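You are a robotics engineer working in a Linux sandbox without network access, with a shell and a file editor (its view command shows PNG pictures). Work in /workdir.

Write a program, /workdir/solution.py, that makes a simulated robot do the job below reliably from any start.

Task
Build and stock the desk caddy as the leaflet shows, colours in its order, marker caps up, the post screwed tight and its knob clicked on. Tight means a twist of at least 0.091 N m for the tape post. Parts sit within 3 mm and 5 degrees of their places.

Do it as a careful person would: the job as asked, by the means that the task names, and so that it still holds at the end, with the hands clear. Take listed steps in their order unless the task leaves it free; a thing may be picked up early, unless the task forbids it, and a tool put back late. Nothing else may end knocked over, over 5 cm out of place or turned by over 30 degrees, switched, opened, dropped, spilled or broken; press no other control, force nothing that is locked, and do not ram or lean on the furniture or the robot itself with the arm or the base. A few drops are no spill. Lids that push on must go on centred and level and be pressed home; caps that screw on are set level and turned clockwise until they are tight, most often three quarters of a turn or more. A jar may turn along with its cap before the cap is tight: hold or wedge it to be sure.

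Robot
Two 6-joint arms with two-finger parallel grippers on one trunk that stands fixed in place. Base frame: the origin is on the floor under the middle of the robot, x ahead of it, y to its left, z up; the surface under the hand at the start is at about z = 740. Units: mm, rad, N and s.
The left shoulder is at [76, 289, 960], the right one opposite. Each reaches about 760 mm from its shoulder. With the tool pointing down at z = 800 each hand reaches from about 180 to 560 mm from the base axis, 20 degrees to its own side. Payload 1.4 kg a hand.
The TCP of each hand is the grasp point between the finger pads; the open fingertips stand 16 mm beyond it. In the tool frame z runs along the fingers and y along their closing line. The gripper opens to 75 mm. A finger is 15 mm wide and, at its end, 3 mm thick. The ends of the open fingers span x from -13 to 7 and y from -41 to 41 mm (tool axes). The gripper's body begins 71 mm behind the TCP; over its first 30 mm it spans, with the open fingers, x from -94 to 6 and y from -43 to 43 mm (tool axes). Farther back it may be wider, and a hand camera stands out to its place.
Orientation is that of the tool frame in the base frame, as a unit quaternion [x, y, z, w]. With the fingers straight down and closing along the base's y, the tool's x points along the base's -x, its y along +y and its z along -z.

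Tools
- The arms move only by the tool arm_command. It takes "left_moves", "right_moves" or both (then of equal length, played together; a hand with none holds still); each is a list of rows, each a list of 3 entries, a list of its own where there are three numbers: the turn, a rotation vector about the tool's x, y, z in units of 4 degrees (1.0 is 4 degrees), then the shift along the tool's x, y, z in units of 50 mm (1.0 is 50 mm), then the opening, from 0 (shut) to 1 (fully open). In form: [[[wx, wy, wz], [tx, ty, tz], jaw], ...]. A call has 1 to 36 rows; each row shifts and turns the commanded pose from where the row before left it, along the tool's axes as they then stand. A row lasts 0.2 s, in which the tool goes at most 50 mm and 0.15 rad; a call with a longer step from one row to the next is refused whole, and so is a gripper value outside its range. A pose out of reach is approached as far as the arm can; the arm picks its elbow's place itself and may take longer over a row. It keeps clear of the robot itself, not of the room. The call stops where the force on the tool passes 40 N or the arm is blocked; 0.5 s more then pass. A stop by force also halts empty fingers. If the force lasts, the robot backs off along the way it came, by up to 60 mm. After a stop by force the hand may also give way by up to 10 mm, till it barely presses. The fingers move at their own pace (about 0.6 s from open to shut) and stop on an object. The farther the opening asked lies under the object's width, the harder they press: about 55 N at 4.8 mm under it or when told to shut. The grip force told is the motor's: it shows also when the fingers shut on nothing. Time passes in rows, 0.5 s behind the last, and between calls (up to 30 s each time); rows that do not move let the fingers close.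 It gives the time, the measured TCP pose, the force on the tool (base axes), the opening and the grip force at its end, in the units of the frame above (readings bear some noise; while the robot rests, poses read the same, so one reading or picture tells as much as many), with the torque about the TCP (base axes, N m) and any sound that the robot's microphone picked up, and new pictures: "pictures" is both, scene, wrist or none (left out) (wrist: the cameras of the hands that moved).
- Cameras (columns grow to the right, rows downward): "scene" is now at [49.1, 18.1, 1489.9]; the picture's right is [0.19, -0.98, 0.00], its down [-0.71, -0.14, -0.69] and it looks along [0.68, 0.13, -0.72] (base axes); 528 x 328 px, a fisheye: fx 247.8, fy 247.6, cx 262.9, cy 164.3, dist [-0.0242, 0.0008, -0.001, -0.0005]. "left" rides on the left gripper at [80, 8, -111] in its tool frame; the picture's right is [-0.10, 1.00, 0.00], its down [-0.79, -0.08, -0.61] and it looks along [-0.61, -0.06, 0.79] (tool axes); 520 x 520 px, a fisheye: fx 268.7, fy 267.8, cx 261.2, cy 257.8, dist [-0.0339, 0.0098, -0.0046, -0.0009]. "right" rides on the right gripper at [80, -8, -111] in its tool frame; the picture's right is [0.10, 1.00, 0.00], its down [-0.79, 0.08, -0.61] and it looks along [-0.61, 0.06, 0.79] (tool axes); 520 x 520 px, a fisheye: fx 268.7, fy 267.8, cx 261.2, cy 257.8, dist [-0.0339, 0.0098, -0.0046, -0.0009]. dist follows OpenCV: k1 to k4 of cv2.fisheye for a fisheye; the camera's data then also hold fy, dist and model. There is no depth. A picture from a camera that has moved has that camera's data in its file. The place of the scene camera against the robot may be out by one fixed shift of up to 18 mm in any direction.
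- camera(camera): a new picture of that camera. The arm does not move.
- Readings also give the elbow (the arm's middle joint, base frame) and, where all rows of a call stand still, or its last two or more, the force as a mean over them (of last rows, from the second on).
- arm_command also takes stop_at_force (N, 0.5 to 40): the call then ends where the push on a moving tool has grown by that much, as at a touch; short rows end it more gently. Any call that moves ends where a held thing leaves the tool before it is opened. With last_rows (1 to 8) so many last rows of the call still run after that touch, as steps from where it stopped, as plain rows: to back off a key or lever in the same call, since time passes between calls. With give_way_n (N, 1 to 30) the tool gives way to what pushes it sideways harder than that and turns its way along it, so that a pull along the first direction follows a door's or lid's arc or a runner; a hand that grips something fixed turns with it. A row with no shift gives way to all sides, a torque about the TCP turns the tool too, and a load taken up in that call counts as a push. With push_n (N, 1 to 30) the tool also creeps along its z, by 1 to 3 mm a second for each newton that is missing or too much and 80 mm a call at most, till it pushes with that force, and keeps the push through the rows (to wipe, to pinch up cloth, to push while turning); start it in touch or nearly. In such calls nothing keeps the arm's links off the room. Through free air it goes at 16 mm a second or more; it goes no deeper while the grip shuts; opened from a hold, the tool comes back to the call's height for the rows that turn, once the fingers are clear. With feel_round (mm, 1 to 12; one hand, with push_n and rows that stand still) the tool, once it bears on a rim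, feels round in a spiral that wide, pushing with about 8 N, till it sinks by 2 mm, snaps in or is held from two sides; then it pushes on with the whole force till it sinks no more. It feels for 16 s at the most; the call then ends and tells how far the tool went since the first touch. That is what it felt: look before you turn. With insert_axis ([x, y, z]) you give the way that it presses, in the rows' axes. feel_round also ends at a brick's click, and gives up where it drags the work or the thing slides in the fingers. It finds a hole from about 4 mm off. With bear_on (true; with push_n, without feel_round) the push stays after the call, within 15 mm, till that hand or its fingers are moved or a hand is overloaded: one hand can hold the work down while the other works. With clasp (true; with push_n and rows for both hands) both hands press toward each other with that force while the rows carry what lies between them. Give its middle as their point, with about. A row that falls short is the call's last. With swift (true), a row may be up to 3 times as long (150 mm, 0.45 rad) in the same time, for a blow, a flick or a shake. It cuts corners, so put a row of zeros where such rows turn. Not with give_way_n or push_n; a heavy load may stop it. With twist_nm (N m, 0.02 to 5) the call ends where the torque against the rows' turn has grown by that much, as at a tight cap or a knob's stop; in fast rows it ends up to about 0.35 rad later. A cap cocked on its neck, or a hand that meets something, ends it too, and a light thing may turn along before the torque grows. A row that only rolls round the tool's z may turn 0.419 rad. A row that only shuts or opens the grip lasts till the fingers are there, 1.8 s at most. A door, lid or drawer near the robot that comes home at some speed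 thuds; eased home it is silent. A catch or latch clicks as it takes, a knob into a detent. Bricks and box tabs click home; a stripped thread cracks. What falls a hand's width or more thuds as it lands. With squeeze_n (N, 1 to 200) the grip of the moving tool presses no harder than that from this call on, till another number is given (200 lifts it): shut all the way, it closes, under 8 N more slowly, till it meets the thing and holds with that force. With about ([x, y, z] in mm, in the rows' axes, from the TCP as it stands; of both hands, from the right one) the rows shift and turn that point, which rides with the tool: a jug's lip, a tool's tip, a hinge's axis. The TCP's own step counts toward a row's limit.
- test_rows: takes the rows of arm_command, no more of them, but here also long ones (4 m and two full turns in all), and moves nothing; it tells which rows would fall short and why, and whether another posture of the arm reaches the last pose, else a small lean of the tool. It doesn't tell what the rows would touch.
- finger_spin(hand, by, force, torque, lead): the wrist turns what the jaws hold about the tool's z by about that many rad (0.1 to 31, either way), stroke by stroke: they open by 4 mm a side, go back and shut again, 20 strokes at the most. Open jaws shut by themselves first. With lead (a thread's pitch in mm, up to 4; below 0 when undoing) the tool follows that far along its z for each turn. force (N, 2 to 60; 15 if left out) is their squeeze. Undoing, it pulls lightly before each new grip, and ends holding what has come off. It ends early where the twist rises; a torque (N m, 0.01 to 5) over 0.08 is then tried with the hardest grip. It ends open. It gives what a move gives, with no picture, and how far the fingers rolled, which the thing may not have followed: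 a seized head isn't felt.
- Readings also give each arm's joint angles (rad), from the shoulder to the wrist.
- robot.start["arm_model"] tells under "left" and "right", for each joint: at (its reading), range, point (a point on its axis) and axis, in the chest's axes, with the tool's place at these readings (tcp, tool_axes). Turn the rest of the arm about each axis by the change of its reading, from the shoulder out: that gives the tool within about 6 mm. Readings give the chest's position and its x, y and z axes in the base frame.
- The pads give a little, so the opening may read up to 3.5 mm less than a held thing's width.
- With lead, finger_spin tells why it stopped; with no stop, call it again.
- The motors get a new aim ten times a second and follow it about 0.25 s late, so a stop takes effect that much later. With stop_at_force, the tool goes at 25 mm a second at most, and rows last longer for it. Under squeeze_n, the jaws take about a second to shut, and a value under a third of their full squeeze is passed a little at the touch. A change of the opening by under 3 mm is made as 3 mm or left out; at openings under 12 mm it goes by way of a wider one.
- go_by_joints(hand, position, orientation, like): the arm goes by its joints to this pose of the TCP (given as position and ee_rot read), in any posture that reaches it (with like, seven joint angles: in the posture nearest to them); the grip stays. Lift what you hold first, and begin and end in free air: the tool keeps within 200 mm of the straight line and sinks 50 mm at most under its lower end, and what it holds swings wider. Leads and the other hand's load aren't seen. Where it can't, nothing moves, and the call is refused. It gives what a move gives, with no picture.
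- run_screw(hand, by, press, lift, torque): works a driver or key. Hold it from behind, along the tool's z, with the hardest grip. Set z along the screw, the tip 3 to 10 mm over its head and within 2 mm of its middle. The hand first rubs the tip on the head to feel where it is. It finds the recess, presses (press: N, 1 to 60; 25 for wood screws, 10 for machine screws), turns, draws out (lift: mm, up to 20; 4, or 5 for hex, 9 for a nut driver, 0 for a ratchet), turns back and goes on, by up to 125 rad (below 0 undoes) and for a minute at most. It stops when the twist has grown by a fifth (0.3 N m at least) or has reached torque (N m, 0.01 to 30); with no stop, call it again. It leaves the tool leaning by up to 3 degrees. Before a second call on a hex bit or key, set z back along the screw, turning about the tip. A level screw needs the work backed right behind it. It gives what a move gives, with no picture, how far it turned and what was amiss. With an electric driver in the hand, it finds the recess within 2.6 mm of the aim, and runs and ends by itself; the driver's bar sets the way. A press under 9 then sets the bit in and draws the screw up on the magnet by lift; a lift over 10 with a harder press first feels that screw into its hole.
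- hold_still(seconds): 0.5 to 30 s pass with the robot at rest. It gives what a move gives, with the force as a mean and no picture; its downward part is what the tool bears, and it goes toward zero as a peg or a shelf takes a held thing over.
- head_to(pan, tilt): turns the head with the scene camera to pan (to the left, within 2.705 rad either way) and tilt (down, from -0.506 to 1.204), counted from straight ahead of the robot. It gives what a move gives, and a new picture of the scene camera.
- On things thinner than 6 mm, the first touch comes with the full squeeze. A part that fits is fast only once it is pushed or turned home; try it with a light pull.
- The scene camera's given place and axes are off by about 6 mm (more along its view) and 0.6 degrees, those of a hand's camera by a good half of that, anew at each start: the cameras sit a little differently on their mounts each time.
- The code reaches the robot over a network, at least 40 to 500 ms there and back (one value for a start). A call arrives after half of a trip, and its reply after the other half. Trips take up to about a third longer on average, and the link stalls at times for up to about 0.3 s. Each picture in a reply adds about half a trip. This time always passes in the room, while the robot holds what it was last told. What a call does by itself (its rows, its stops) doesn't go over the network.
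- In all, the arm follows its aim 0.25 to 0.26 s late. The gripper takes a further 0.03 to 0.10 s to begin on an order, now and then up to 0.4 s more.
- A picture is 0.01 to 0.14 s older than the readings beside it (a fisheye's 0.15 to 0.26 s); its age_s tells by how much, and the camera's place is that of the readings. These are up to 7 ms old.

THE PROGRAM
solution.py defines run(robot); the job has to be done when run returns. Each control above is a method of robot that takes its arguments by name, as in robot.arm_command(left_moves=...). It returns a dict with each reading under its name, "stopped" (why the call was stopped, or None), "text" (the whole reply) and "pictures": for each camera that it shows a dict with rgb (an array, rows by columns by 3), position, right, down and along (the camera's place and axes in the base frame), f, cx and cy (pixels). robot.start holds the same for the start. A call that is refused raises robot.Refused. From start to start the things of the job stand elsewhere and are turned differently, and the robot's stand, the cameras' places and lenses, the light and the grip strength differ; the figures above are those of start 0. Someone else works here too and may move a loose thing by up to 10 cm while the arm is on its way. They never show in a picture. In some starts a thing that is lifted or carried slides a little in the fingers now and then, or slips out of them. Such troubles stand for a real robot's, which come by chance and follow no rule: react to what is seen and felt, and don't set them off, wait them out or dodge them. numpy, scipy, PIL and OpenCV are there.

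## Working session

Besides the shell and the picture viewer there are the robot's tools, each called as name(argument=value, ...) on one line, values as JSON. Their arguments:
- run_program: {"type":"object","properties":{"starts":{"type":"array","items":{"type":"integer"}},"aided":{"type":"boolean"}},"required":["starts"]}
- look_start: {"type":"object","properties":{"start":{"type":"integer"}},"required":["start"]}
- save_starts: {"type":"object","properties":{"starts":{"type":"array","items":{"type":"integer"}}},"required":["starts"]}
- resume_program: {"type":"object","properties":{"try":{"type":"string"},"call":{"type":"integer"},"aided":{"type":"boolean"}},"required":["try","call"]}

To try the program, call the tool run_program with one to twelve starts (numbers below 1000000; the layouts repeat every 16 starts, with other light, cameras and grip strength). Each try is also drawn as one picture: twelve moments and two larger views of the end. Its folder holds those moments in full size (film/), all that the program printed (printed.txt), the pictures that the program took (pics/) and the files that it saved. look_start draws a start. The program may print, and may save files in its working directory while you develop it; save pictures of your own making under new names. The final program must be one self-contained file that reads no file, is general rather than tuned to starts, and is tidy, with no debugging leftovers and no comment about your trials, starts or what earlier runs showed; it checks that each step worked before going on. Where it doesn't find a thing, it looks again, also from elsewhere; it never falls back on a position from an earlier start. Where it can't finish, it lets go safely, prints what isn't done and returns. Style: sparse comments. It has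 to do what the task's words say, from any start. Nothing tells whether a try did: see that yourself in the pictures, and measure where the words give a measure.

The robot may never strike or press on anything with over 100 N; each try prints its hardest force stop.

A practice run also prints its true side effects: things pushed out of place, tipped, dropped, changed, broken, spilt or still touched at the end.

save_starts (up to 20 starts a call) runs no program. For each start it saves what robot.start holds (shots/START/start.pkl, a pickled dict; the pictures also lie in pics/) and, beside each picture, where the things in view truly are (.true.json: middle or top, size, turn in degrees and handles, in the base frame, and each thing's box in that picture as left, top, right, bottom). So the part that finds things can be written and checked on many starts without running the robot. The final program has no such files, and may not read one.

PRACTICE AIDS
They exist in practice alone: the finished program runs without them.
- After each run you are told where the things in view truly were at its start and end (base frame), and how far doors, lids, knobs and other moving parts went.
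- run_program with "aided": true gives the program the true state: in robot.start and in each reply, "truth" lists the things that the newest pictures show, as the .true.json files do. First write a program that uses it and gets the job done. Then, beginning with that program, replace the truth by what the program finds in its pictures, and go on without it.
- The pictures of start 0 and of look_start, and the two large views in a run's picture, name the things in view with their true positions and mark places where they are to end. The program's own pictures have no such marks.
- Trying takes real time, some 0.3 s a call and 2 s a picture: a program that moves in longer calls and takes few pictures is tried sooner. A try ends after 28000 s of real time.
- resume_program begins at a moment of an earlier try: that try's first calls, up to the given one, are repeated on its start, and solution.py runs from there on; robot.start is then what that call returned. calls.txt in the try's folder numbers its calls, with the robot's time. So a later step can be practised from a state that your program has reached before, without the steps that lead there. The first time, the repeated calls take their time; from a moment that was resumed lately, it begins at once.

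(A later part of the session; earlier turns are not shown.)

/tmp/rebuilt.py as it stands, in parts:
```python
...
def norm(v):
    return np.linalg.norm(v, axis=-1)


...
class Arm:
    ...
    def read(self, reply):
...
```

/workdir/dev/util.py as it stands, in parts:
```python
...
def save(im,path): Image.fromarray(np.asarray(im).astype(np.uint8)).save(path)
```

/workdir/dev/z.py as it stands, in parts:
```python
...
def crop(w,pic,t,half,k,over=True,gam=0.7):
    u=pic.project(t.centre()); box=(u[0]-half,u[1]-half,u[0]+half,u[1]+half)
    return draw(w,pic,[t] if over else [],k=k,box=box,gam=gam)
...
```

View /workdir/tmp/e1.png

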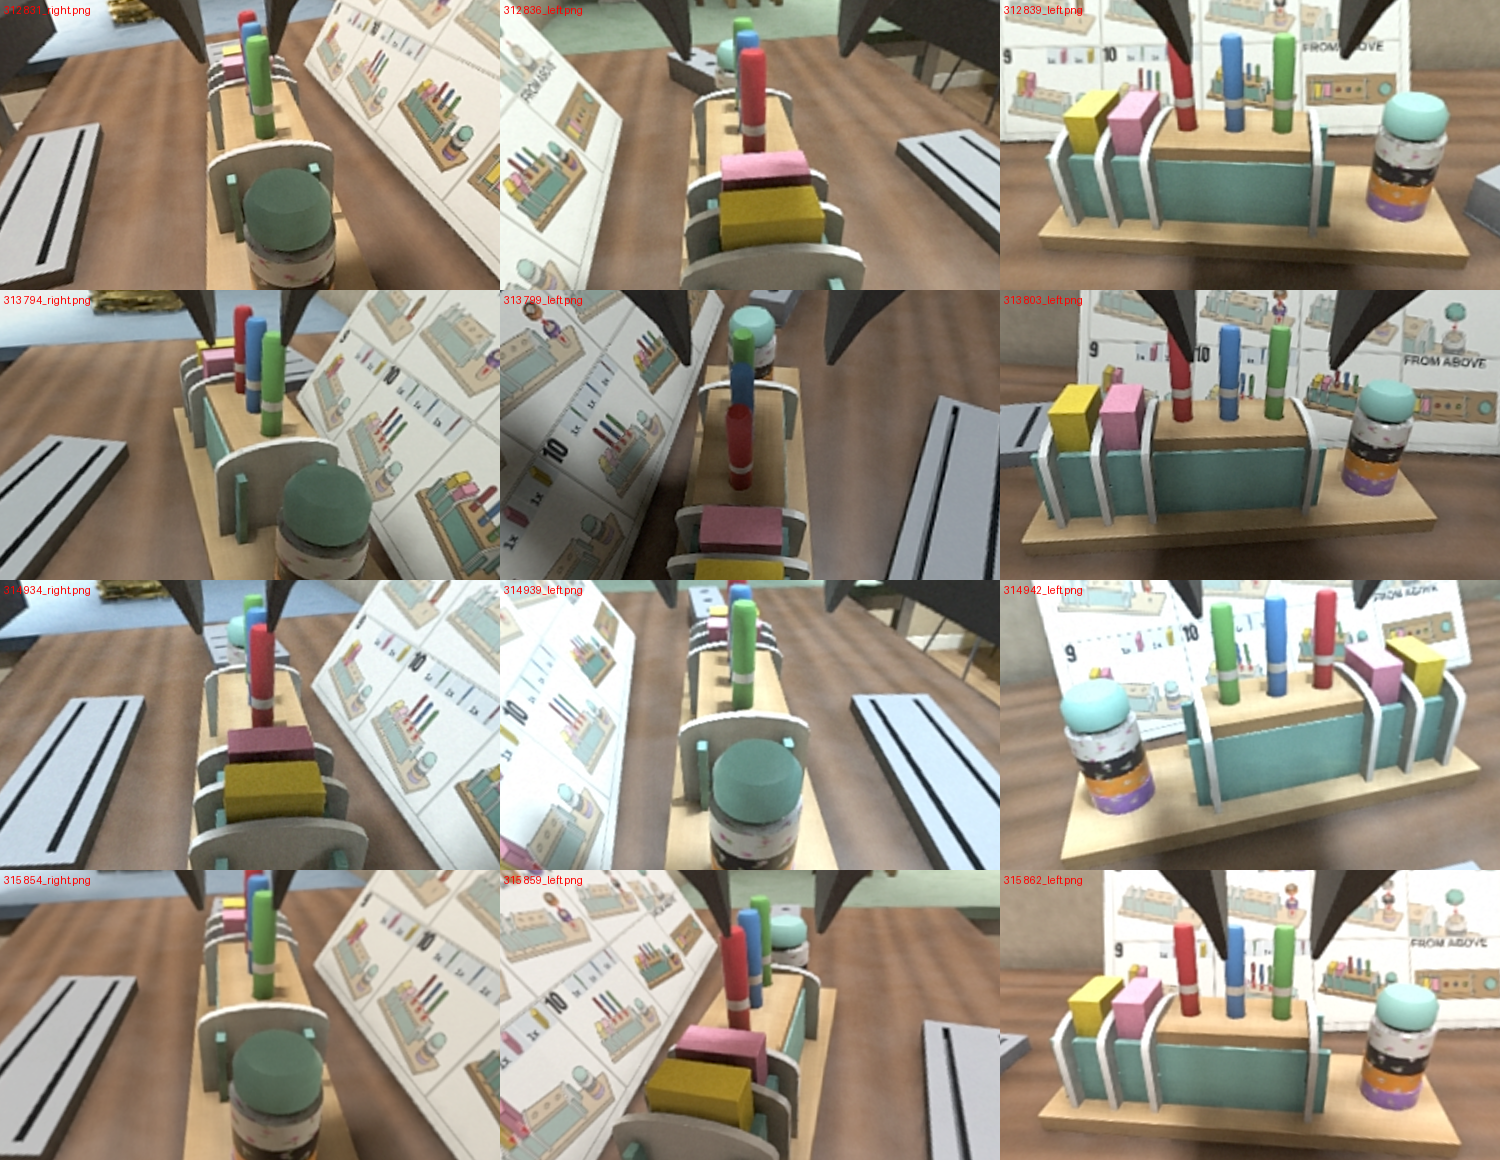

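View /workdir/tmp/e2.png

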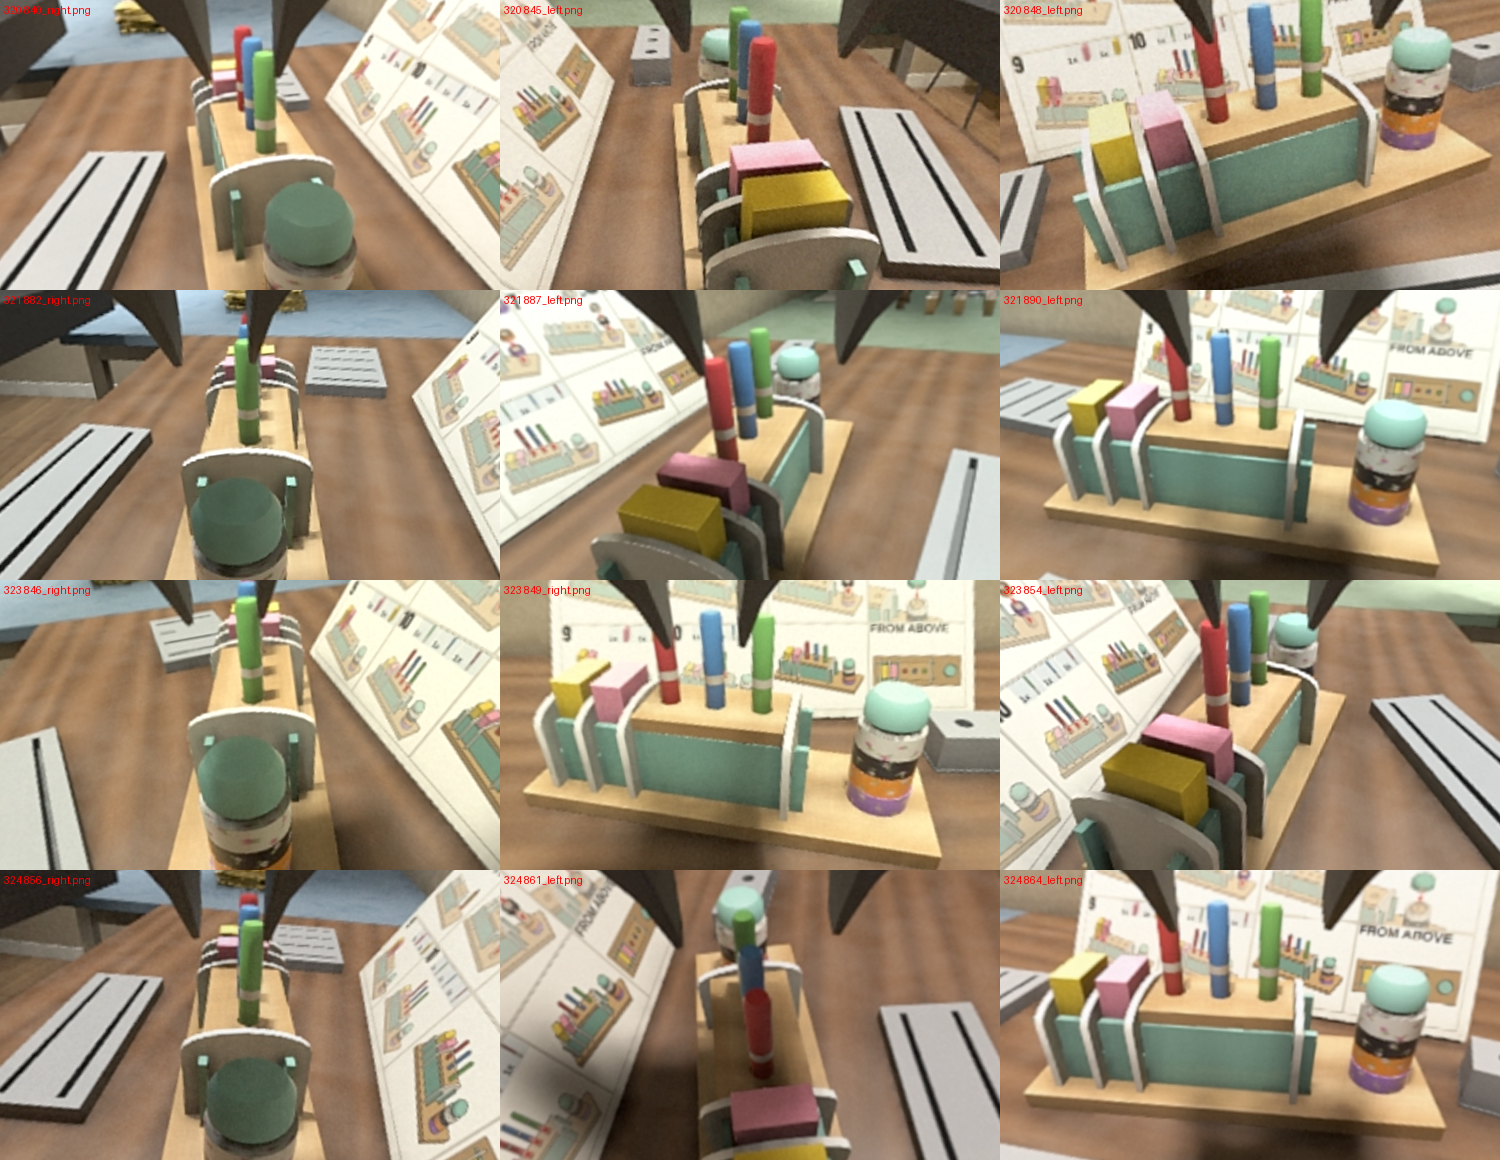

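View /workdir/tmp/e3.png

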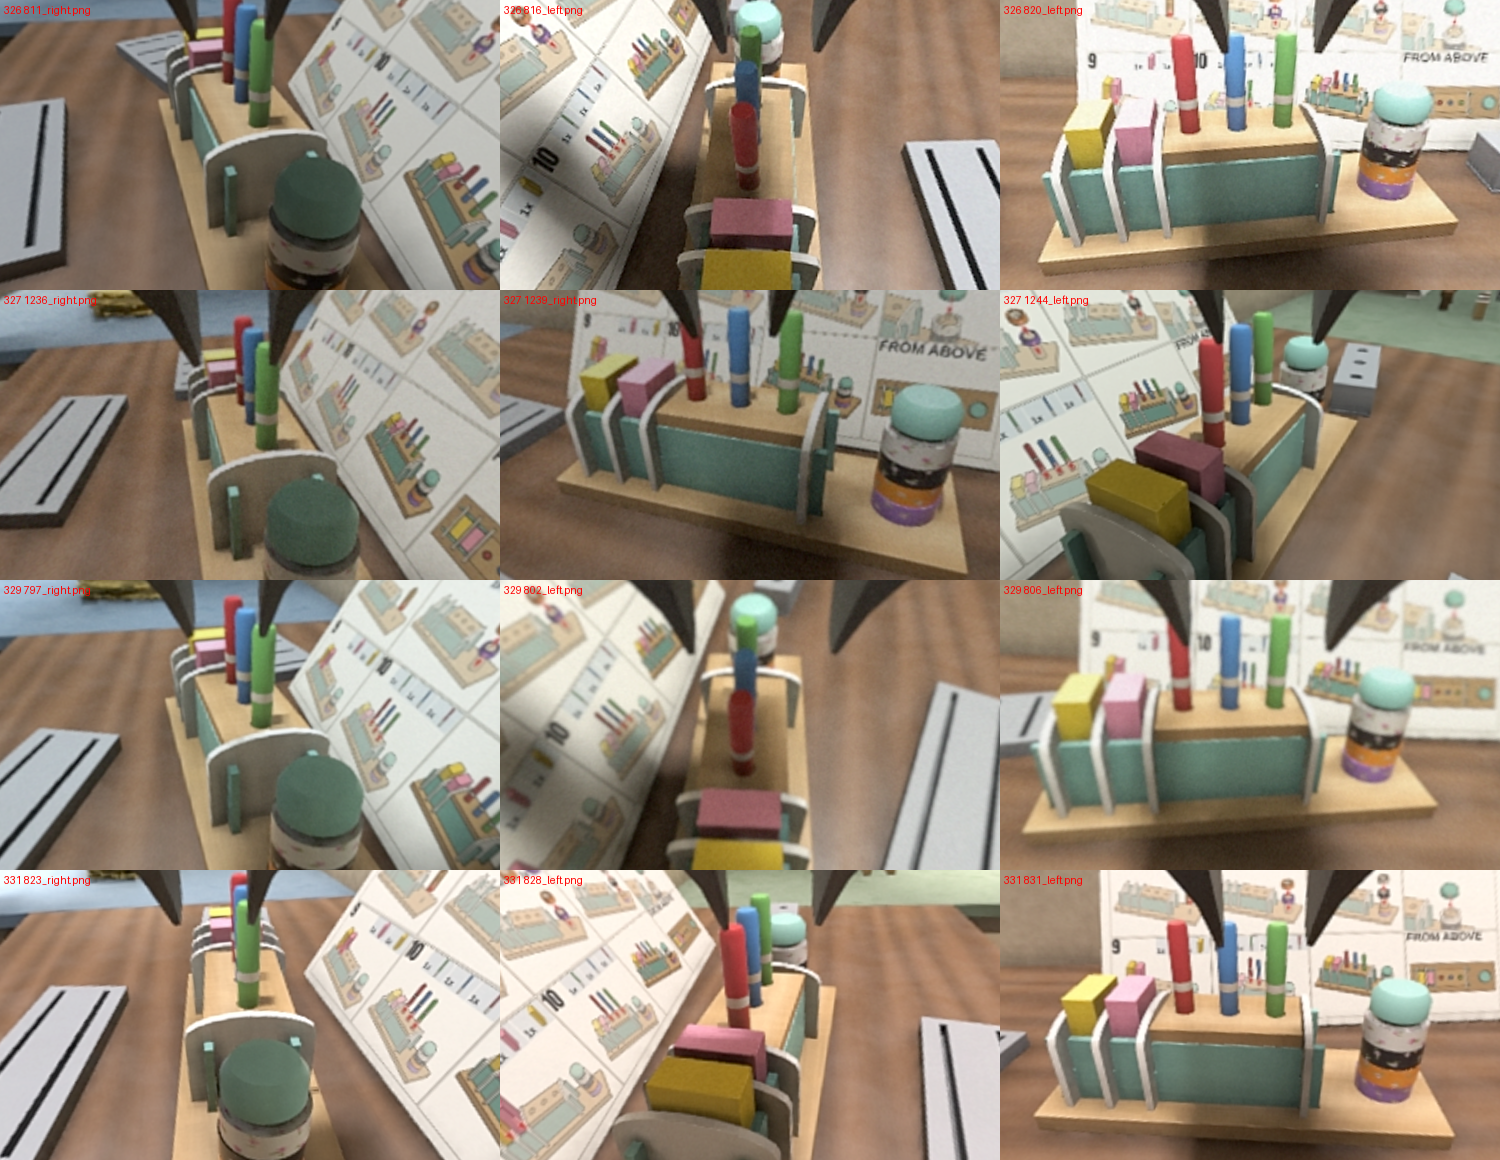

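```bash
cd /workdir; cat > dev/err50.py <<'EOF'
import numpy as np
# base x y yaw | long walls | cross walls | plate | red blue green | yellow pink | rolls
D={
312:"421 -35 -95|400 5 450 0|417 -79 427 26 430 55 432 83|423 -25|426 7 422 -26 419 -58|431 70 427 40|412 -141 411 -141 412 -141",
313:"501 103 -83|472 137|487 221 491 192 494 164 508 59|502 111|498 142 502 111 507 79|487 208 491 179|514 -2 515 -2 515 -2 514 -3",
314:"435 48 84|406 14 456 8|422 -70 426 -42 429 -12 440 92|435 41|431 8 434 40 438 72|423 -56 428 -26|446 153 447 153 447 153",
315:"532 -22 -96|561 12 511 17|545 96 542 67 539 38 528 -67|534 -15|537 17 534 -15 532 -46|542 82 539 52|522 -128 522 -127 522 -128",
320:"403 -32 -88|377 5 427 6|404 -76 401 29 400 58 399 87|403 -22|402 9 403 -23 404 -55|399 71 401 44|407 -138 406 -138 407 -138",
321:"474 -4 -84|445 31 496 36|479 -47 468 57 465 86 461 115|475 6|471 37 475 6 478 -26|461 102 464 72|486 -110 487 -109 487 -109",
323:"528 77 -105|513 119 562 107|558 192 550 164 544 136 517 34|531 86|538 116 530 86 524 55|553 178 546 150|501 -26 502 -26 502 -26",
324:"470 19 -78|437 50 487 61|479 -24 457 79 451 107 445 136|469 28|462 60 468 29 476 -3|447 123 453 92|491 -85 493 -85 492 -85",
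326:"488 98 -82|458 132|494 55 480 159 476 187 472 216|488 108|484 140 488 109 493 77|474 201 476 172|502 -7 502 -6 502 -6 502 -7",
327:"551 -78 -88|575 -40 524 -42|553 -122 549 -17 548 11 547 41|551 -70|550 -38 551 -70 552 -103|546 28 547 -3|554 -185 556 -184 555 -184",
329:"500 106 -83|471 140|493 166 490 195 486 224 505 61|500 113|496 146 500 114 504 82|487 209 491 181|512 1 513 0 513 1 513 1",
331:"530 -21 -95|558 14 509 19|541 98 538 69 536 40 526 -65|531 -12|534 19 532 -12 528 -44|539 84 536 55|520 -126 519 -127 519 -127"}
G=-37.3; S=np.array((-81.7,-52.6,-23.6,81.7))+G; PX=(S[2]+S[3])/2
W=[[(G,25),(G,-25)],[(s,0) for s in S],[(PX,0)],[(PX+h,0) for h in(-32,0,32)],[((S[0]+S[1])/2,0),((S[1]+S[2])/2,0)],[(106.5,0)]]
for s,t in D.items():
    g=[np.array(p.split(),float) for p in t.split('|')]; b=g[0]
    def errs(yaw):
        a=np.radians(yaw); R=np.array([[np.cos(a),-np.sin(a)],[np.sin(a),np.cos(a)]])
        return [np.linalg.norm(((p.reshape(-1,2)-b[:2])@R)[:,None]-np.array(w),axis=-1).min(1) for p,w in zip(g[1:],W)]
    yaw=min(b[2]+np.linspace(-.5,.5,11),key=lambda y:sum((e**2).sum() for e in errs(y)))
    print(s,*['%s %.1f'%(n,e.max()) for n,e in zip(('long','cross','plate','marker','memo','roll'),errs(yaw))],sep='  ')
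EOF
python dev/err50.py
cat > dev/sheet.py <<'EOF'
import glob,sys
from PIL import Image,ImageDraw
s,lo,hi,step,size,n=map(int,sys.argv[1:7]); num=lambda f:int(f.split('/')[-1].split('_')[0])
fs=[f for f in sorted(glob.glob(f'runs/050_start{s}/pics/*.png'),key=num) if lo<=num(f)<=hi][::step]
W=Image.new('RGB',(size*n,size*((len(fs)+n-1)//n)))
for i,f in enumerate(fs):
    im=Image.open(f).convert('RGB'); im=im.rotate(180).crop((80,60,440,420)) if im.size[1]==520 else im.crop((100,0,428,328))
    W.paste(im.resize((size,size),Image.LANCZOS),(size*(i%n),size*(i//n))); ImageDraw.Draw(W).text((size*(i%n)+2,size*(i//n)+2),f.split('/')[-1][:-4],fill='yellow')
W.save(sys.argv[7]); print(len(fs))
EOF
for s in 312 313 314 315 320 321 323 324 326 327 329 331; do echo $s scene: $(ls runs/050_start$s/pics | grep 'scene.png' | sed 's/_scene.png//' | sort -n | tr '\n' ' '); done; grep -v "arm_command$\|go_by_joints$\|camera$\|head_to$" runs/050_start314/calls.txt | head
```

```text
312  long 0.7  cross 0.8  plate 2.2  marker 2.3  memo 1.1  roll 0.8
313  long 0.5  cross 1.4  plate 2.0  marker 3.1  memo 1.6  roll 0.9
314  long 0.4  cross 0.9  plate 1.5  marker 0.6  memo 1.5  roll 1.0
315  long 0.7  cross 1.0  plate 1.7  marker 2.4  memo 1.2  roll 1.2
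320  long 0.6  cross 0.6  plate 1.8  marker 0.8  memo 1.5  roll 0.7
321  long 1.4  cross 1.4  plate 2.6  marker 2.6  memo 2.5  roll 1.2
323  long 0.5  cross 0.8  plate 1.4  marker 2.2  memo 1.2  roll 0.7
324  long 0.7  cross 0.7  plate 1.2  marker 2.0  memo 2.1  roll 1.5
326  long 0.4  cross 1.0  plate 2.1  marker 3.1  memo 2.0  roll 1.6
327  long 0.7  cross 0.9  plate 0.4  marker 1.3  memo 1.9  roll 1.2
329  long 0.3  cross 0.9  plate 1.5  marker 1.3  memo 1.0  roll 1.0
331  long 0.6  cross 0.7  plate 0.8  marker 1.5  memo 1.4  roll 1.0
312 scene: 000 006 058 088 121 148 184 212 244 270 563 588 616 640 668 696 724 749 778 803
313 scene: 000 006 045 077 106 135 163 190 218 245 520 550 575 605 631 660 688 714 741 766
314 scene: 000 007 046 103 134 165 192 221 251 277 593 619 644 671 697 727 738 752 761 775 824 852 879 905
315 scene: 000 006 044 075 105 138 166 194 221 275 572 579 591 617 642 666 690 719 746 771 800 825
320 scene: 000 006 044 103 131 158 186 213 242 267 278 290 582 607 633 657 683 709 734 761 788 813
321 scene: 000 006 044 118 147 174 222 249 275 302 605 630 678 702 725 750 778 803 830 855
323 scene: 000 006 044 075 107 135 162 190 217 244 527 557 587 634 679 713 740 765 792 818
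324 scene: 000 006 045 081 110 139 166 195 222 251 548 599 605 617 646 670 695 721 749 774 801 828
326 scene: 000 006 043 074 103 132 159 186 214 239 521 547 572 620 646 678 706 732 759 784
327 scene: 000 006 060 124 317 352 364 413 457 484 510 536 587 665 956 1000 1025 1051 1074 1102 1129 1157 1184 1209
329 scene: 000 006 043 073 102 132 162 190 218 245 528 557 583 607 631 664 691 716 744 770
331 scene: 000 006 044 075 106 136 163 190 219 270 566 590 615 640 663 690 718 743 770 795
```

```bash
cd /workdir; cat > dev/err.py <<'EOF'
import numpy as np,sys
G=-37.3; S=np.array((-81.7,-52.6,-23.6,81.7))+G; PX=(S[2]+S[3])/2
W=[[(G,25),(G,-25)],[(s,0) for s in S],[(PX,0)],[(PX+h,0) for h in(-32,0,32)],[((S[0]+S[1])/2,0),((S[1]+S[2])/2,0)],[(106.5,0)]]
A=[]
for line in open(sys.argv[1]):
    s,t=line.split(':'); g=[np.array(p.split(),float) for p in t.split('|')]; b=g[0]
    def errs(yaw):
        a=np.radians(yaw); R=np.array([[np.cos(a),-np.sin(a)],[np.sin(a),np.cos(a)]]); out=[]
        for p,w in zip(g[1:],W):
            d=((p.reshape(-1,2)-b[:2])@R)[:,None]-np.array(w); k=np.linalg.norm(d,axis=-1).argmin(1); out.append(d[np.arange(len(d)),k][np.argsort(k,kind='stable')])
        return out
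    yaw=min(b[2]+np.linspace(-.5,.5,11),key=lambda y:sum((e**2).sum() for i,e in enumerate(errs(y)) if i in(0,1,5)))
    e=errs(yaw); f=lambda E:' '.join('(%4.1f %4.1f)'%tuple(v) for v in E)
    print(s,'cross x',' '.join('%4.1f'%v for v in e[1][:,0]),'| plate',f(e[2]),'| mk',f(e[3]),'| memo',f(e[4]),'| worst %.1f'%max(np.linalg.norm(E,axis=1).max() for E in e))
    A.append(np.r_[e[1],e[2],e[3],e[4],e[5].mean(0)[None]])
A=np.array(A); np.set_printoptions(precision=1,suppress=True,linewidth=200); print('cross x4, plate, markers x3, memos x2, rolls\nmean',A.mean(0).T,'\nsd',A.std(0).T,sep='\n')
EOF
python - <<'EOF'
import re
s=open('/workdir/dev/err50.py').read()
L=['%s:%s'%m for m in re.findall(r'(\d+):"([^"]+)"',s)]
L=['300:467 129 -99|448 171 498 162|459 86 476 190 481 218 486 247|468 139|473 170 468 139 463 107|482 233 478 203|449 24 449 25 450 25',
'301:470 -36 -96|449 4 499 -1|481 83 479 54 476 26 465 -80|471 -28|474 4 471 -28 468 -61|479 70 476 40|459 -141 460 -141 460 -142',
'302:464 99 -102|447 141|488 215 482 187 476 158 454 55|465 107|472 138 466 107 458 76|485 201 479 173|442 -6 443 -5 441 -6 442 -5',
'303:421 65 -88|395 101|416 184 417 155 418 125 423 20|420 73|419 105 420 73 422 42|415 170 416 140|426 -42 425 -41 426 -42 426 -41',
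'304:404 -32 -89|378 4 429 6|405 -77 403 29 402 58 401 87|405 -24|404 7 405 -23 406 -56|400 71 401 45|406 -139 407 -138 407 -139',
'305:480 -3 -81|449 30 499 38|462 115 466 86 471 58 487 -47|479 5|475 37 479 6 485 -27|463 100 467 73|496 -108 496 -108 496 -108',
'306:423 -136 -88|397 -100 447 -98|425 -181 421 -75 420 -47 419 -17|423 -129|423 -97 423 -129 425 -161|419 -32 421 -61|426 -242 427 -243 427 -243',
'307:537 81 -105|523 124 571 110|568 196 560 168 553 140 525 38|539 88|547 120 539 89 530 57|563 182 557 155|509 -21 509 -21 509 -21',
'308:469 19 -78|437 51 486 61|445 136 451 107 457 79 478 -24|467 28|461 59 467 28 474 -3|447 123 453 92|490 -85 490 -85 490 -85',
'309:489 33 -83|459 67 509 74|495 -11 481 94 477 123 473 152|489 42|484 74 489 42 493 11|475 139 478 109|502 -72 502 -71 503 -72',
'310:482 96 -84|454 131|488 52 476 157 473 186 470 215|482 105|479 136 483 106 486 73|472 200 475 170|494 -10 495 -9 494 -9 494 -9',
'311:544 -79 -87|517 -43 567 -40|546 -123 541 -18 540 11 538 40|545 -71|543 -38 545 -71 547 -102|537 26 538 -4|548 -186 549 -185 549 -185']+L
open('/workdir/tmp/ends49_50.txt','w').write('\n'.join(L)+'\n')
EOF
python dev/err.py tmp/ends49_50.txt; sed -n 40,110p dev/src/b_parts.py
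```

```text
300 cross x -0.5 -0.2 -0.8 -0.7 | plate (-1.8 -0.6) | mk (-1.2 -0.8) (-1.8 -0.6) (-1.4 -0.4) | memo (-0.6 -2.2) ( 0.6 -1.2) | worst 2.3
301 cross x -0.5 -0.5 -1.4 -0.1 | plate ( 0.2  0.2) | mk ( 0.1  0.1) ( 0.2  0.2) ( 1.3  0.4) | memo (-1.9 -1.4) (-0.8 -1.4) | worst 2.4
302 cross x  0.5  0.1  0.7  0.7 | plate ( 0.2 -0.7) | mk ( 0.4 -0.1) ( 0.0  0.3) (-0.0 -1.2) | memo ( 0.3 -0.3) (-0.1 -0.4) | worst 1.4
303 cross x -0.1 -0.2  0.8  0.6 | plate ( 0.2 -0.7) | mk ( 0.2 -0.3) ( 0.2 -0.7) (-0.7 -0.0) | memo (-0.7 -1.4) ( 0.3 -1.7) | worst 1.7
304 cross x -0.0 -0.1 -0.1  0.6 | plate ( 0.3  1.2) | mk ( 1.3  1.0) (-0.7  1.2) ( 0.3  1.4) | memo ( 1.4 -1.5) (-1.7 -1.1) | worst 2.0
305 cross x -0.4 -0.2 -0.8  0.2 | plate ( 0.2  0.2) | mk (-0.0  1.1) (-0.8  0.4) ( 0.7  1.3) | memo ( 0.1 -1.2) (-1.7 -1.4) | worst 2.2
306 cross x -0.1  0.8 -0.1  0.6 | plate ( 1.3  0.2) | mk ( 1.3  1.4) ( 1.3  0.2) ( 1.3  1.1) | memo ( 0.4 -0.4) ( 0.4  0.6) | worst 1.9
307 cross x -0.1 -0.1 -0.2  0.2 | plate ( 1.0  0.1) | mk (-0.0 -0.6) ( 0.0 -0.2) ( 1.2 -0.5) | memo ( 0.2 -1.4) (-1.3 -0.1) | worst 1.4
308 cross x -0.4  0.1 -0.3 -0.5 | plate (-1.0 -0.2) | mk (-0.5  0.1) (-1.0 -0.2) (-1.2  0.5) | memo (-1.8 -0.8) ( 0.7 -1.1) | worst 2.0
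309 cross x -1.1 -0.9 -0.6  0.0 | plate (-0.7  1.2) | mk (-1.1  0.3) (-0.7  1.2) (-1.4  1.1) | memo (-2.5 -0.2) (-1.4 -1.1) | worst 2.5
310 cross x -0.6 -0.5 -0.4 -0.0 | plate (-0.7  1.0) | mk ( 0.2  1.4) (-1.6  2.1) (-0.4  1.5) | memo (-0.0  1.5) ( 1.1  1.2) | worst 2.6
311 cross x -0.2 -0.2 -0.2 -0.4 | plate ( 0.3  1.4) | mk (-0.8  0.9) ( 0.3  1.4) (-0.6  1.9) | memo (-0.8 -2.0) ( 0.2 -2.5) | worst 2.5
312 cross x  0.5 -0.5 -0.4 -0.2 | plate (-1.9  1.1) | mk (-2.0  1.1) (-0.8  0.2) (-0.7  0.1) | memo (-1.0  0.3) ( 0.2 -1.0) | worst 2.3
313 cross x  0.2  0.3 -0.5  0.1 | plate ( 0.4  2.0) | mk ( 1.2  1.8) ( 0.4  2.0) ( 0.8  3.0) | memo (-1.5 -0.9) (-1.3 -0.5) | worst 3.1
314 cross x  0.3 -0.5  0.6 -0.1 | plate ( 1.3 -0.8) | mk ( 0.1 -0.3) ( 0.2  0.1) ( 0.4 -0.4) | memo (-0.2  0.7) ( 1.1 -1.0) | worst 1.5
315 cross x  0.3  0.3  0.5  0.8 | plate ( 1.1  1.3) | mk ( 0.9  1.0) ( 1.1  1.3) ( 0.1  2.4) | memo (-0.0 -0.6) ( 1.1 -0.5) | worst 2.4
320 cross x -0.1 -0.1 -0.1 -0.4 | plate (-1.7  0.3) | mk (-0.8  0.4) (-0.7  0.3) (-0.7  0.2) | memo ( 1.4 -0.6) (-0.6  0.5) | worst 1.8
321 cross x -0.7 -0.5 -0.4 -1.1 | plate (-1.6  2.1) | mk (-0.8  1.6) (-1.6  2.1) (-1.4  1.5) | memo (-2.3 -1.1) (-1.2 -1.5) | worst 2.6
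323 cross x  0.2  0.2 -0.2 -0.0 | plate (-1.2  0.7) | mk (-0.0 -0.1) (-1.0 -0.3) (-1.4  1.6) | memo ( 0.4 -1.1) ( 0.2 -0.9) | worst 2.2
324 cross x -0.6 -0.1 -0.5 -0.5 | plate (-0.8  0.9) | mk (-1.5  0.7) (-1.9  0.1) (-1.0  1.3) | memo (-2.1 -0.9) ( 0.5 -1.5) | worst 2.2
326 cross x -0.1  0.1 -0.6 -1.0 | plate (-1.7  1.3) | mk (-1.9  1.7) (-2.7  1.5) (-2.3  2.1) | memo ( 0.5 -0.1) ( 0.5 -2.0) | worst 3.1
327 cross x -0.1  0.8 -0.1 -0.4 | plate ( 0.3  0.3) | mk ( 0.2  0.5) ( 0.3  0.3) ( 1.3  0.1) | memo (-1.7 -1.1) ( 0.3 -1.2) | worst 2.0
329 cross x  0.2  0.3  0.5  0.9 | plate ( 1.3  0.8) | mk ( 0.1  0.8) ( 0.3  0.9) ( 0.6  1.1) | memo ( 0.6 -0.7) (-0.1 -0.1) | worst 1.5
331 cross x -0.5 -0.5 -0.4 -0.2 | plate (-0.8  0.1) | mk ( 0.1  0.1) (-0.9  1.1) (-0.7  0.2) | memo (-0.9 -1.1) (-0.8 -1.3) | worst 1.5
cross x4, plate, markers x3, memos x2, rolls
mean
[[-0.2 -0.1 -0.2 -0.  -0.2 -0.2 -0.5 -0.2 -0.5 -0.2 -0.3]
 [ 0.   0.1  0.1  0.1  0.6  0.6  0.6  0.9 -0.8 -0.9  0.1]]

sd
[[0.4 0.4 0.5 0.5 1.  0.9 1.  1.  1.1 0.9 0.4]
 [0.4 0.6 0.5 0.5 0.8 0.7 0.8 1.  0.8 0.8 0.4]]
    for side in (-1, 1):
        shape.paint(grid((-88, -67, -38, -8, 15, 40, 67, 88), [2.5 * side], (22, 45)), side * Y)
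    return shape.paint(grid((-67, -38, -8, 15, 40, 67), [0], [top]), Z)


def cross_wall_shape():
    arch = [(39 * np.cos(a), 51.4 + 14.4 * np.sin(a)) for a in np.linspace(0, np.pi, 19)]
    outline = [(-39, 0)]
    for x in (-GROOVE_Y, GROOVE_Y):
        outline += [(x - 3.05, 0), (x - 3.05, 26), (x + 3.05, 26), (x + 3.05, 0)]
    shape = Shape().prism(outline + [(39, 0)] + arch, -2.5, 2.5, UPRIGHT)
    shape.fill([(x, y, z) for x, z in arch[::2] + [(-39, 26), (39, 26)] for y in (-2.5, 2.5)])
    for a, b in ((-39, -28.05), (-21.95, 21.95), (28.05, 39)):
        shape.fill(corners((a, -2.5, 0), (b, 2.5, 28)))
    for side in (-1, 1):
        shape.paint(grid((-30, -10, 10, 30), [2.5 * side], (36, 52)), side * Y)
    return shape.paint(np.array([(x, 0, z) for x, z in arch[5:14:2]]), Z)


def rack_shape(x, y, z, grooves=(), reach=0.0):
    shape = Shape().box((-x, -y, 0), (x, y, z))
    for at in grooves:
        shape.prism(rectangle((-reach, at - 3), (reach, at + 3)), 0, z, hole=True)
    top = np.r_[grid(np.linspace(5 - x, x - 5, 6), (5 - y, y - 5), [z]), grid((5 - x, x - 5), np.linspace(5 - y, y - 5, 5), [z])]
    return shape.paint(top, Z)


def plate_shape():
    half = [(21.5, 0), (21.5, 6.3), (27.7, 6.3), (27.7, 16)]
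    shape = Shape().prism(half + [(-y, z) for y, z in half[::-1]], -49.5, 49.5, (Y, Z, X))
    shape.fill(corners((-49.5, -27.7, 6.3), (49.5, 27.7, 16))).fill(corners((-49.5, -21.5, 0), (49.5, 21.5, 7)))
    for x in HOLES:
        shape.circle(7.2, 16, 1, x, hole=True).circle(7.2, 0, -1, x, hole=True)
    shape.paint(grid((-43, -16, 16, 43), (-14, 14), [0]), -Z)
    return shape.paint(np.r_[grid((-43, -21, 0, 21, 43), (-21, 21), [16]), grid((-16, 16), [0], [16])], Z)


def post_shape():
    r, h = POST_RADIUS, POST_LENGTH
    shape = Shape().lathe([(r - 0.5, POST_FOOT), (r, POST_FOOT + 0.5), (r, h - 3), (r - 2.3, h)]).fill(rod(0 * Z, 3 * Z, 6))
    shape.circle(r - 0.5, POST_FOOT, -1).circle(r - 2.3, h, 1)
    shape.lathe([(3.9, h), (3.9, h + 9), (2.9, h + 10.2)]).circle(2.9, h + 10.2, 1)
    for z in (8, 24, 40, 54):
        shape.paint(r * spokes(10) + z * Z, spokes(10))
    return shape


def knob_shape():
    r = KNOB_RADIUS
    shape = Shape().lathe([(r - 0.4, 0), (r, 0.8), (r, 10.5), (14.9, 17.4), (5.9, 19.6)])
    shape.circle(r - 0.4, 0, -1).circle(4.1, 0, -1, hole=True).circle(14.9, 17.4, 1)
    return shape.paint(9 * spokes(8) + 19 * Z, Z).paint(11 * spokes(8), -Z).paint(r * spokes(8) + 6 * Z, spokes(8))


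def roll_shape():
    shape = Shape().cylinder(21, 0, ROLL_HEIGHT).circle(14.4, ROLL_HEIGHT, 1, hole=True)
    return shape.paint(18.8 * spokes(16) + ROLL_HEIGHT * Z, Z).paint(21 * spokes(16) + 7.5 * Z, spokes(16))


def memo_shape():
    shape = Shape().box((-10.35, -20.8, 0), (10.35, 20.8, 77.8)).paint(grid((-5, 5), (-15, 0, 15), [77.8]), Z)
    for side in (-1, 1):
        shape.paint(grid([10.35 * side], (-14, 14), (10, 40, 68)), side * X)
        shape.paint(grid([0], [20.8 * side], (10, 40, 68)), side * Y)
    return shape


def marker_shape():
    r = MARKER_RADIUS
    shape = Shape().lathe([(r - 0.8, 0), (r, 1), (r, 119.3), (r - 1, 122.3)]).circle(r - 0.8, 0, -1).circle(r - 1, 122.3, 1)
    for z in (44.3, 76.6, 83.3):
```

```bash
cd /workdir; python dev/sheet.py 327 40 460 2 166 9 tmp/a.png; python dev/sheet.py 314 690 830 1 166 9 tmp/b.png
```

```text
43
38
```

```bash
cd /workdir; head -c 900 shots/3/pics/000_scene.true.json; echo; sed -n 30,100p dev/lib.py; cat dev/harness.sh; sed -n 60,149p dev/src/f_arm.py
```

```text
{"time_s": 0.0, "things": [{"name": "caddy base", "centre": [529.0, 76.0, 753.0], "size": [282.0, 96.0, 26.0], "yaw": -104.0, "tilt": 0, "foot_top_z": [740.0, 766.0], "box": [184, 221, 263, 256]}, {"name": "long caddy wall", "centre": [336.0, 41.0, 772.0], "size": [187.0, 5.0, 57.0], "yaw": -72.0, "tilt": 0, "foot_top_z": [744.0, 801.0], "box": [201, 269, 262, 300]}, {"name": "long caddy wall", "centre": [376.0, 54.0, 772.0], "size": [187.0, 5.0, 57.0], "yaw": -72.0, "tilt": 0, "foot_top_z": [744.0, 801.0], "box": [196, 258, 257, 289]}, {"name": "caddy cross wall", "centre": [493.0, 395.0, 777.0], "size": [78.0, 5.0, 66.0], "yaw": 7.0, "tilt": 0, "foot_top_z": [744.0, 810.0], "box": [129, 233, 139, 255]}, {"name": "caddy cross wall", "centre":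 [498.0, 357.0, 777.0], "size": [78.0, 5.0, 66.0], "yaw": 7.0, "tilt": 0, "foot_top_z": [744.0, 810.0]}, {"name": "caddy cross wall", "centre": [50
def note(*a):
    if LOG['f']: print('[%d]'%LOG['calls'],*[fmt(x) for x in a],file=LOG['f'],flush=True)
def fmt(x):
    if isinstance(x,Match): return '<e%.2f c%.2f s%.2f n%d%s>'%(x.edges,x.colour,x.share,x.count,'' if x.fits else ' NO')
    if isinstance(x,(float,np.floating)): return '%.2f'%x
    if isinstance(x,np.ndarray): return '('+' '.join('%.1f'%v for v in x.ravel())+')'
    return x
WATCH=set()
def record(job,tool,r):
    with open('stiff.pkl','ab') as f:
        for a in job.arms: pickle.dump((LOG['calls'],tool,a.side,joints_for(a.side,a.command)[0],joints_for(a.side,read_pose(r,a.name))[0],r[a.name+'_force'],r[a.name+'_wrist_torque'],r.get(a.name+'_mean force'),r['stopped']),f)
def odd(tool,r):
    new=[k for k in r if not k.startswith(('left','right','chest','head')) and k not in('stopped','text','clock','pictures','truth')]
    if new: note('ODD',{k:r[k] for k in new})
    for t in r.get('truth',[]):
        if t['name'] in WATCH: note('TRUTH',t)
    if r['stopped']: note('STOPPED',r['stopped'])
def snap(job,pic):
    if LOG['f']:
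        ok,png=cv2.imencode('.png',pic.rgb)
        d=dict(f=pic.focus[0],fy=pic.focus[1],cx=pic.middle[0],cy=pic.middle[1],dist=pic.distortion)
        pickle.dump((job.world,pic.camera,d,png),open('ov/%04d.pkl'%LOG['calls'],'wb'))
def unsnap(run,call,start='*'):
    w,cam,d,png=pickle.load(open(glob.glob(f'/workdir/runs/{run:03d}_start{start}/ov/{call:04d}.pkl')[0],'rb'))
    d['rgb']=cv2.imdecode(png,1); return w,Picture(d,cam)
def show(job,pic):
    if LOG['f']:
        cv2.imwrite('ov/%04d.jpg'%LOG['calls'],draw(job.world,pic,k=2)[...,::-1],[cv2.IMWRITE_JPEG_QUALITY,92])
class Counted:
    def __init__(s,robot): s.r=robot; s.start=robot.start; s.Refused=robot.Refused; s.last=robot.start
    def __getattr__(s,n):
        def f(**k):
            LOG['calls']+=1; s.last=getattr(s.r,n)(**k); return s.last
        return f
def checkpoint(job,tag):
    r,job.robot=job.robot,None; pickle.dump((LOG['calls'],tag,job),open('ck_%04d.pkl'%LOG['calls'],'wb')); job.robot=r; note('=== checkpoint',tag)
def begin(robot,ck=None):
    LOG['f']=open('log.txt','w'); LOG['calls']=0; os.makedirs('ov',exist_ok=True); robot=Counted(robot)
    if ck is None: return Job(robot),0
    LOG['calls'],tag,job=pickle.load(open(ck,'rb')); job.robot=robot; return job,tag

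ROLL_COLOURS,MEMO_COLOURS,MARKER_COLOURS=(PALETTES[k] for k in('roll','memo','marker'))

# ---- practice-only faults
import traceback
class Faulty(Job):
    drops={}; moves={}; twists={}
    def now(s): return min(i for i in range(99) if i not in s.placed)
    def follow(s,arm,qs,free=True,newtons=0.0):
        if arm.held and traceback.extract_stack()[-2].name=='travel' and s.now() in s.drops:
            k=max(2,int(len(qs)*s.drops.pop(s.now()))); super().follow(arm,qs[:k]); note('TROUBLE (injected drop)',arm.held,arm.held.centre())
            arm.jaw=min(75,arm.width+25); s.play(arm,arm.rows([arm.command]*3),squeeze_n=200); arm.jaw=0; s.play(arm,arm.rows([arm.command]*5),squeeze_n=20); qs=qs[k:]
        return super().follow(arm,qs,free,newtons)
    def shove(s,t):
        rng=np.random.default_rng(s.now()); O=Obstacles(s.arms[0],t.family(),other_arm=False)
        for _ in range(300):
            d=rng.uniform(25,90)*rot(Z,rng.uniform(0,7))@X; T=shifted(turned(t.local,rng.normal()*0.2*Z,t.centre()),d)
            if O.tree.query(apply(T,t.shape.skin))[0].min()>12 and 230<T[0,3]<620: t.local=T; note('TROUBLE (injected move)',t,d); return
    def fetch(s,things,site,afresh):
        m=s.moves.pop(s.now(),None)
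        if m: s.shove(s.base if m=='base' else things[0].root())
        arm,site=super().fetch(things,site,afresh)
        k=s.twists.pop(s.now(),None)
        if k: arm.held.local=turned(arm.held.local,k*DEG*Y,PAD); note('TROUBLE (injected pivot)',k)
        return arm,site
def start_number(): return int(os.getcwd().split('start')[-1])
def faulty(job,drops={},moves={},twists={}):
    job.__class__=Faulty; job.twists=dict(twists); job.drops=dict(drops); job.moves=dict(moves); return job
cat > /workdir/solution.py <<EOT
import sys; sys.path.insert(0,'/workdir/dev')
from lib import *
def run(robot):
    job,first=begin(robot${1:+,'$1'}); job.run()
EOT
        self.cached = None

    def stand(self):
        return frame(shoulder(self.side)) @ motion(self.errors[STAND]) @ frame(-shoulder(self.side))

    def bias(self, q):
        return self.errors[OFFSETS] + self.errors[FLEX] * joint_loads(self.side, q)

    def true_pose(self, q):
        return self.stand() @ linkage(self.side, q + self.bias(q))[0]

    def joints_to(self, T):
        """The angles at which the tool truly has this pose, and the stretch left."""
        q, spare = joints_for(self.side, inverse(self.stand()) @ T)
        return q - self.bias(q - self.bias(q)), spare

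    def state(self):
        if self.cached is None:
            loads = joint_loads(self.side, self.q)
            T, points, axes = linkage(self.side, self.angles() + self.bias(self.q))
            stand = self.stand()
            points, axes = apply(stand, points), axes @ stand[:3, :3].T
            J = np.r_[np.cross(points, axes).T, axes.T]
            self.cached = stand @ T, np.c_[J, J * loads, J * self.lag, adjoint(frame(shoulder(self.side))), J]
        return self.cached

    def pose(self):
        return self.state()[0]

    def jacobian(self):
        J = np.zeros((6, len(self.world.covariance)))
        J[:, self.at] = self.state()[1]
        return J

    def balls(self, q):
        """The centres of balls that cover the links between the shoulder and the hand."""
        _, P, axes = linkage(self.side, q + self.bias(q))
        elbow, wrist, hand = P[..., 2, :], P[..., 3, :], P[..., 4, :]
        bend = elbow + FOREARM[0] * spin(2, -self.side * q[..., 0]) @ spin(1, q[..., 1] + q[..., 2]) @ X
        centres = [P[..., 1, :] + t * (elbow - P[..., 1, :]) for t in (0.4, 0.6, 0.8, 1)] + [wrist, hand]
        centres += [wrist + t * (bend - wrist) for t in (0.2, 0.4, 0.6, 0.8, 1)] + [hand + 58 * self.side * axes[..., 4, :]]
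        return apply(self.stand(), np.stack(centres, -2))

    def solids(self):
        """The convex bodies of the whole arm, each with its owner and pose."""
        hand = [(body, solid, body.pose()) for body in self.fingers + [self.palm] for solid in body.shape.solids]
        return hand + [(self, BALL, frame(centre)) for centre in self.balls(self.q)]

    def blockers(self, picture):
        if picture.camera is self.camera:
            return [entry + (1.5,) for entry in self.solids() if entry[0] is not self and entry[1] not in CAMERA_SOLIDS]
        return [entry + (4.0,) for entry in self.solids()]

    def mishaps_at(self, tools):
        """How often things have gone wrong lately with the tool about at each of some poses."""
        return sum((norm(tools[:, :3, 3] - T[:3, 3]) < 30) & ((tools[:, :3, :3] * T[:3, :3]).sum((1, 2)) > 2.9) for T in self.mishaps)

    def angles(self):
        """The readings, corrected by the joints' present play."""
        return self.q + self.errors[PLAY] * self.lag + self.errors[WANDER]

    def lead(self, qs, newtons=0.0):
        """The poses to command so that the joints go through these angles in spite of play and friction, pressing down if held up."""
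        poses, last = [], self.angles()
        for q in qs:
            self.push = np.where(np.abs(q - last) > 0.0007, np.sign(q - last), 0.6 * self.push)
            self.aim, last = q - self.errors[PLAY] * np.where(np.abs(self.push) == 1, self.push, self.lag) - self.errors[WANDER], q
            T, points, axes = linkage(self.side, q)
            strain = newtons * np.cross(axes, points - T[:3, 3])[:, 2] / 1000 / STIFFNESS
            poses.append(linkage(self.side, np.clip(self.aim + self.band * self.push + self.trim + strain, JOINT_LOW, JOINT_HIGH))[0])
        return poses

    def learn(self):
        """Adapts the allowance for friction to where a free move has ended."""
        with open("learn.pkl", "ab") as f: pickle.dump((LOG["calls"], self.side, self.aim, self.q, self.push, self.band, self.trim), f)  #D
        miss = np.clip(self.aim - self.q, -0.01, 0.01) * (np.abs(self.push) == 1)
        self.band = np.clip(self.band + 0.04 * miss * self.push, 0.5 * FRICTION_BAND, 2 * FRICTION_BAND)
        self.trim += 0.04 * miss

    def rows(self, poses):
        """The rows that take the command through these poses."""
        rows = []
        for T in poses:
            start, step = self.command, twist(inverse(self.command) @ T)
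            count = int(max(norm(step[:3]) / 49, norm(step[3:]) / 0.147)) + 1
            for k in range(count):
                following = blend(start, T, (k + 1) / count)
                step, self.command = twist(inverse(self.command) @ following), following
                rows.append([(step[3:] / (4 * DEG)).tolist(), (step[:3] / 50).tolist(), self.jaw / FULL_OPENING])
        return rows
```

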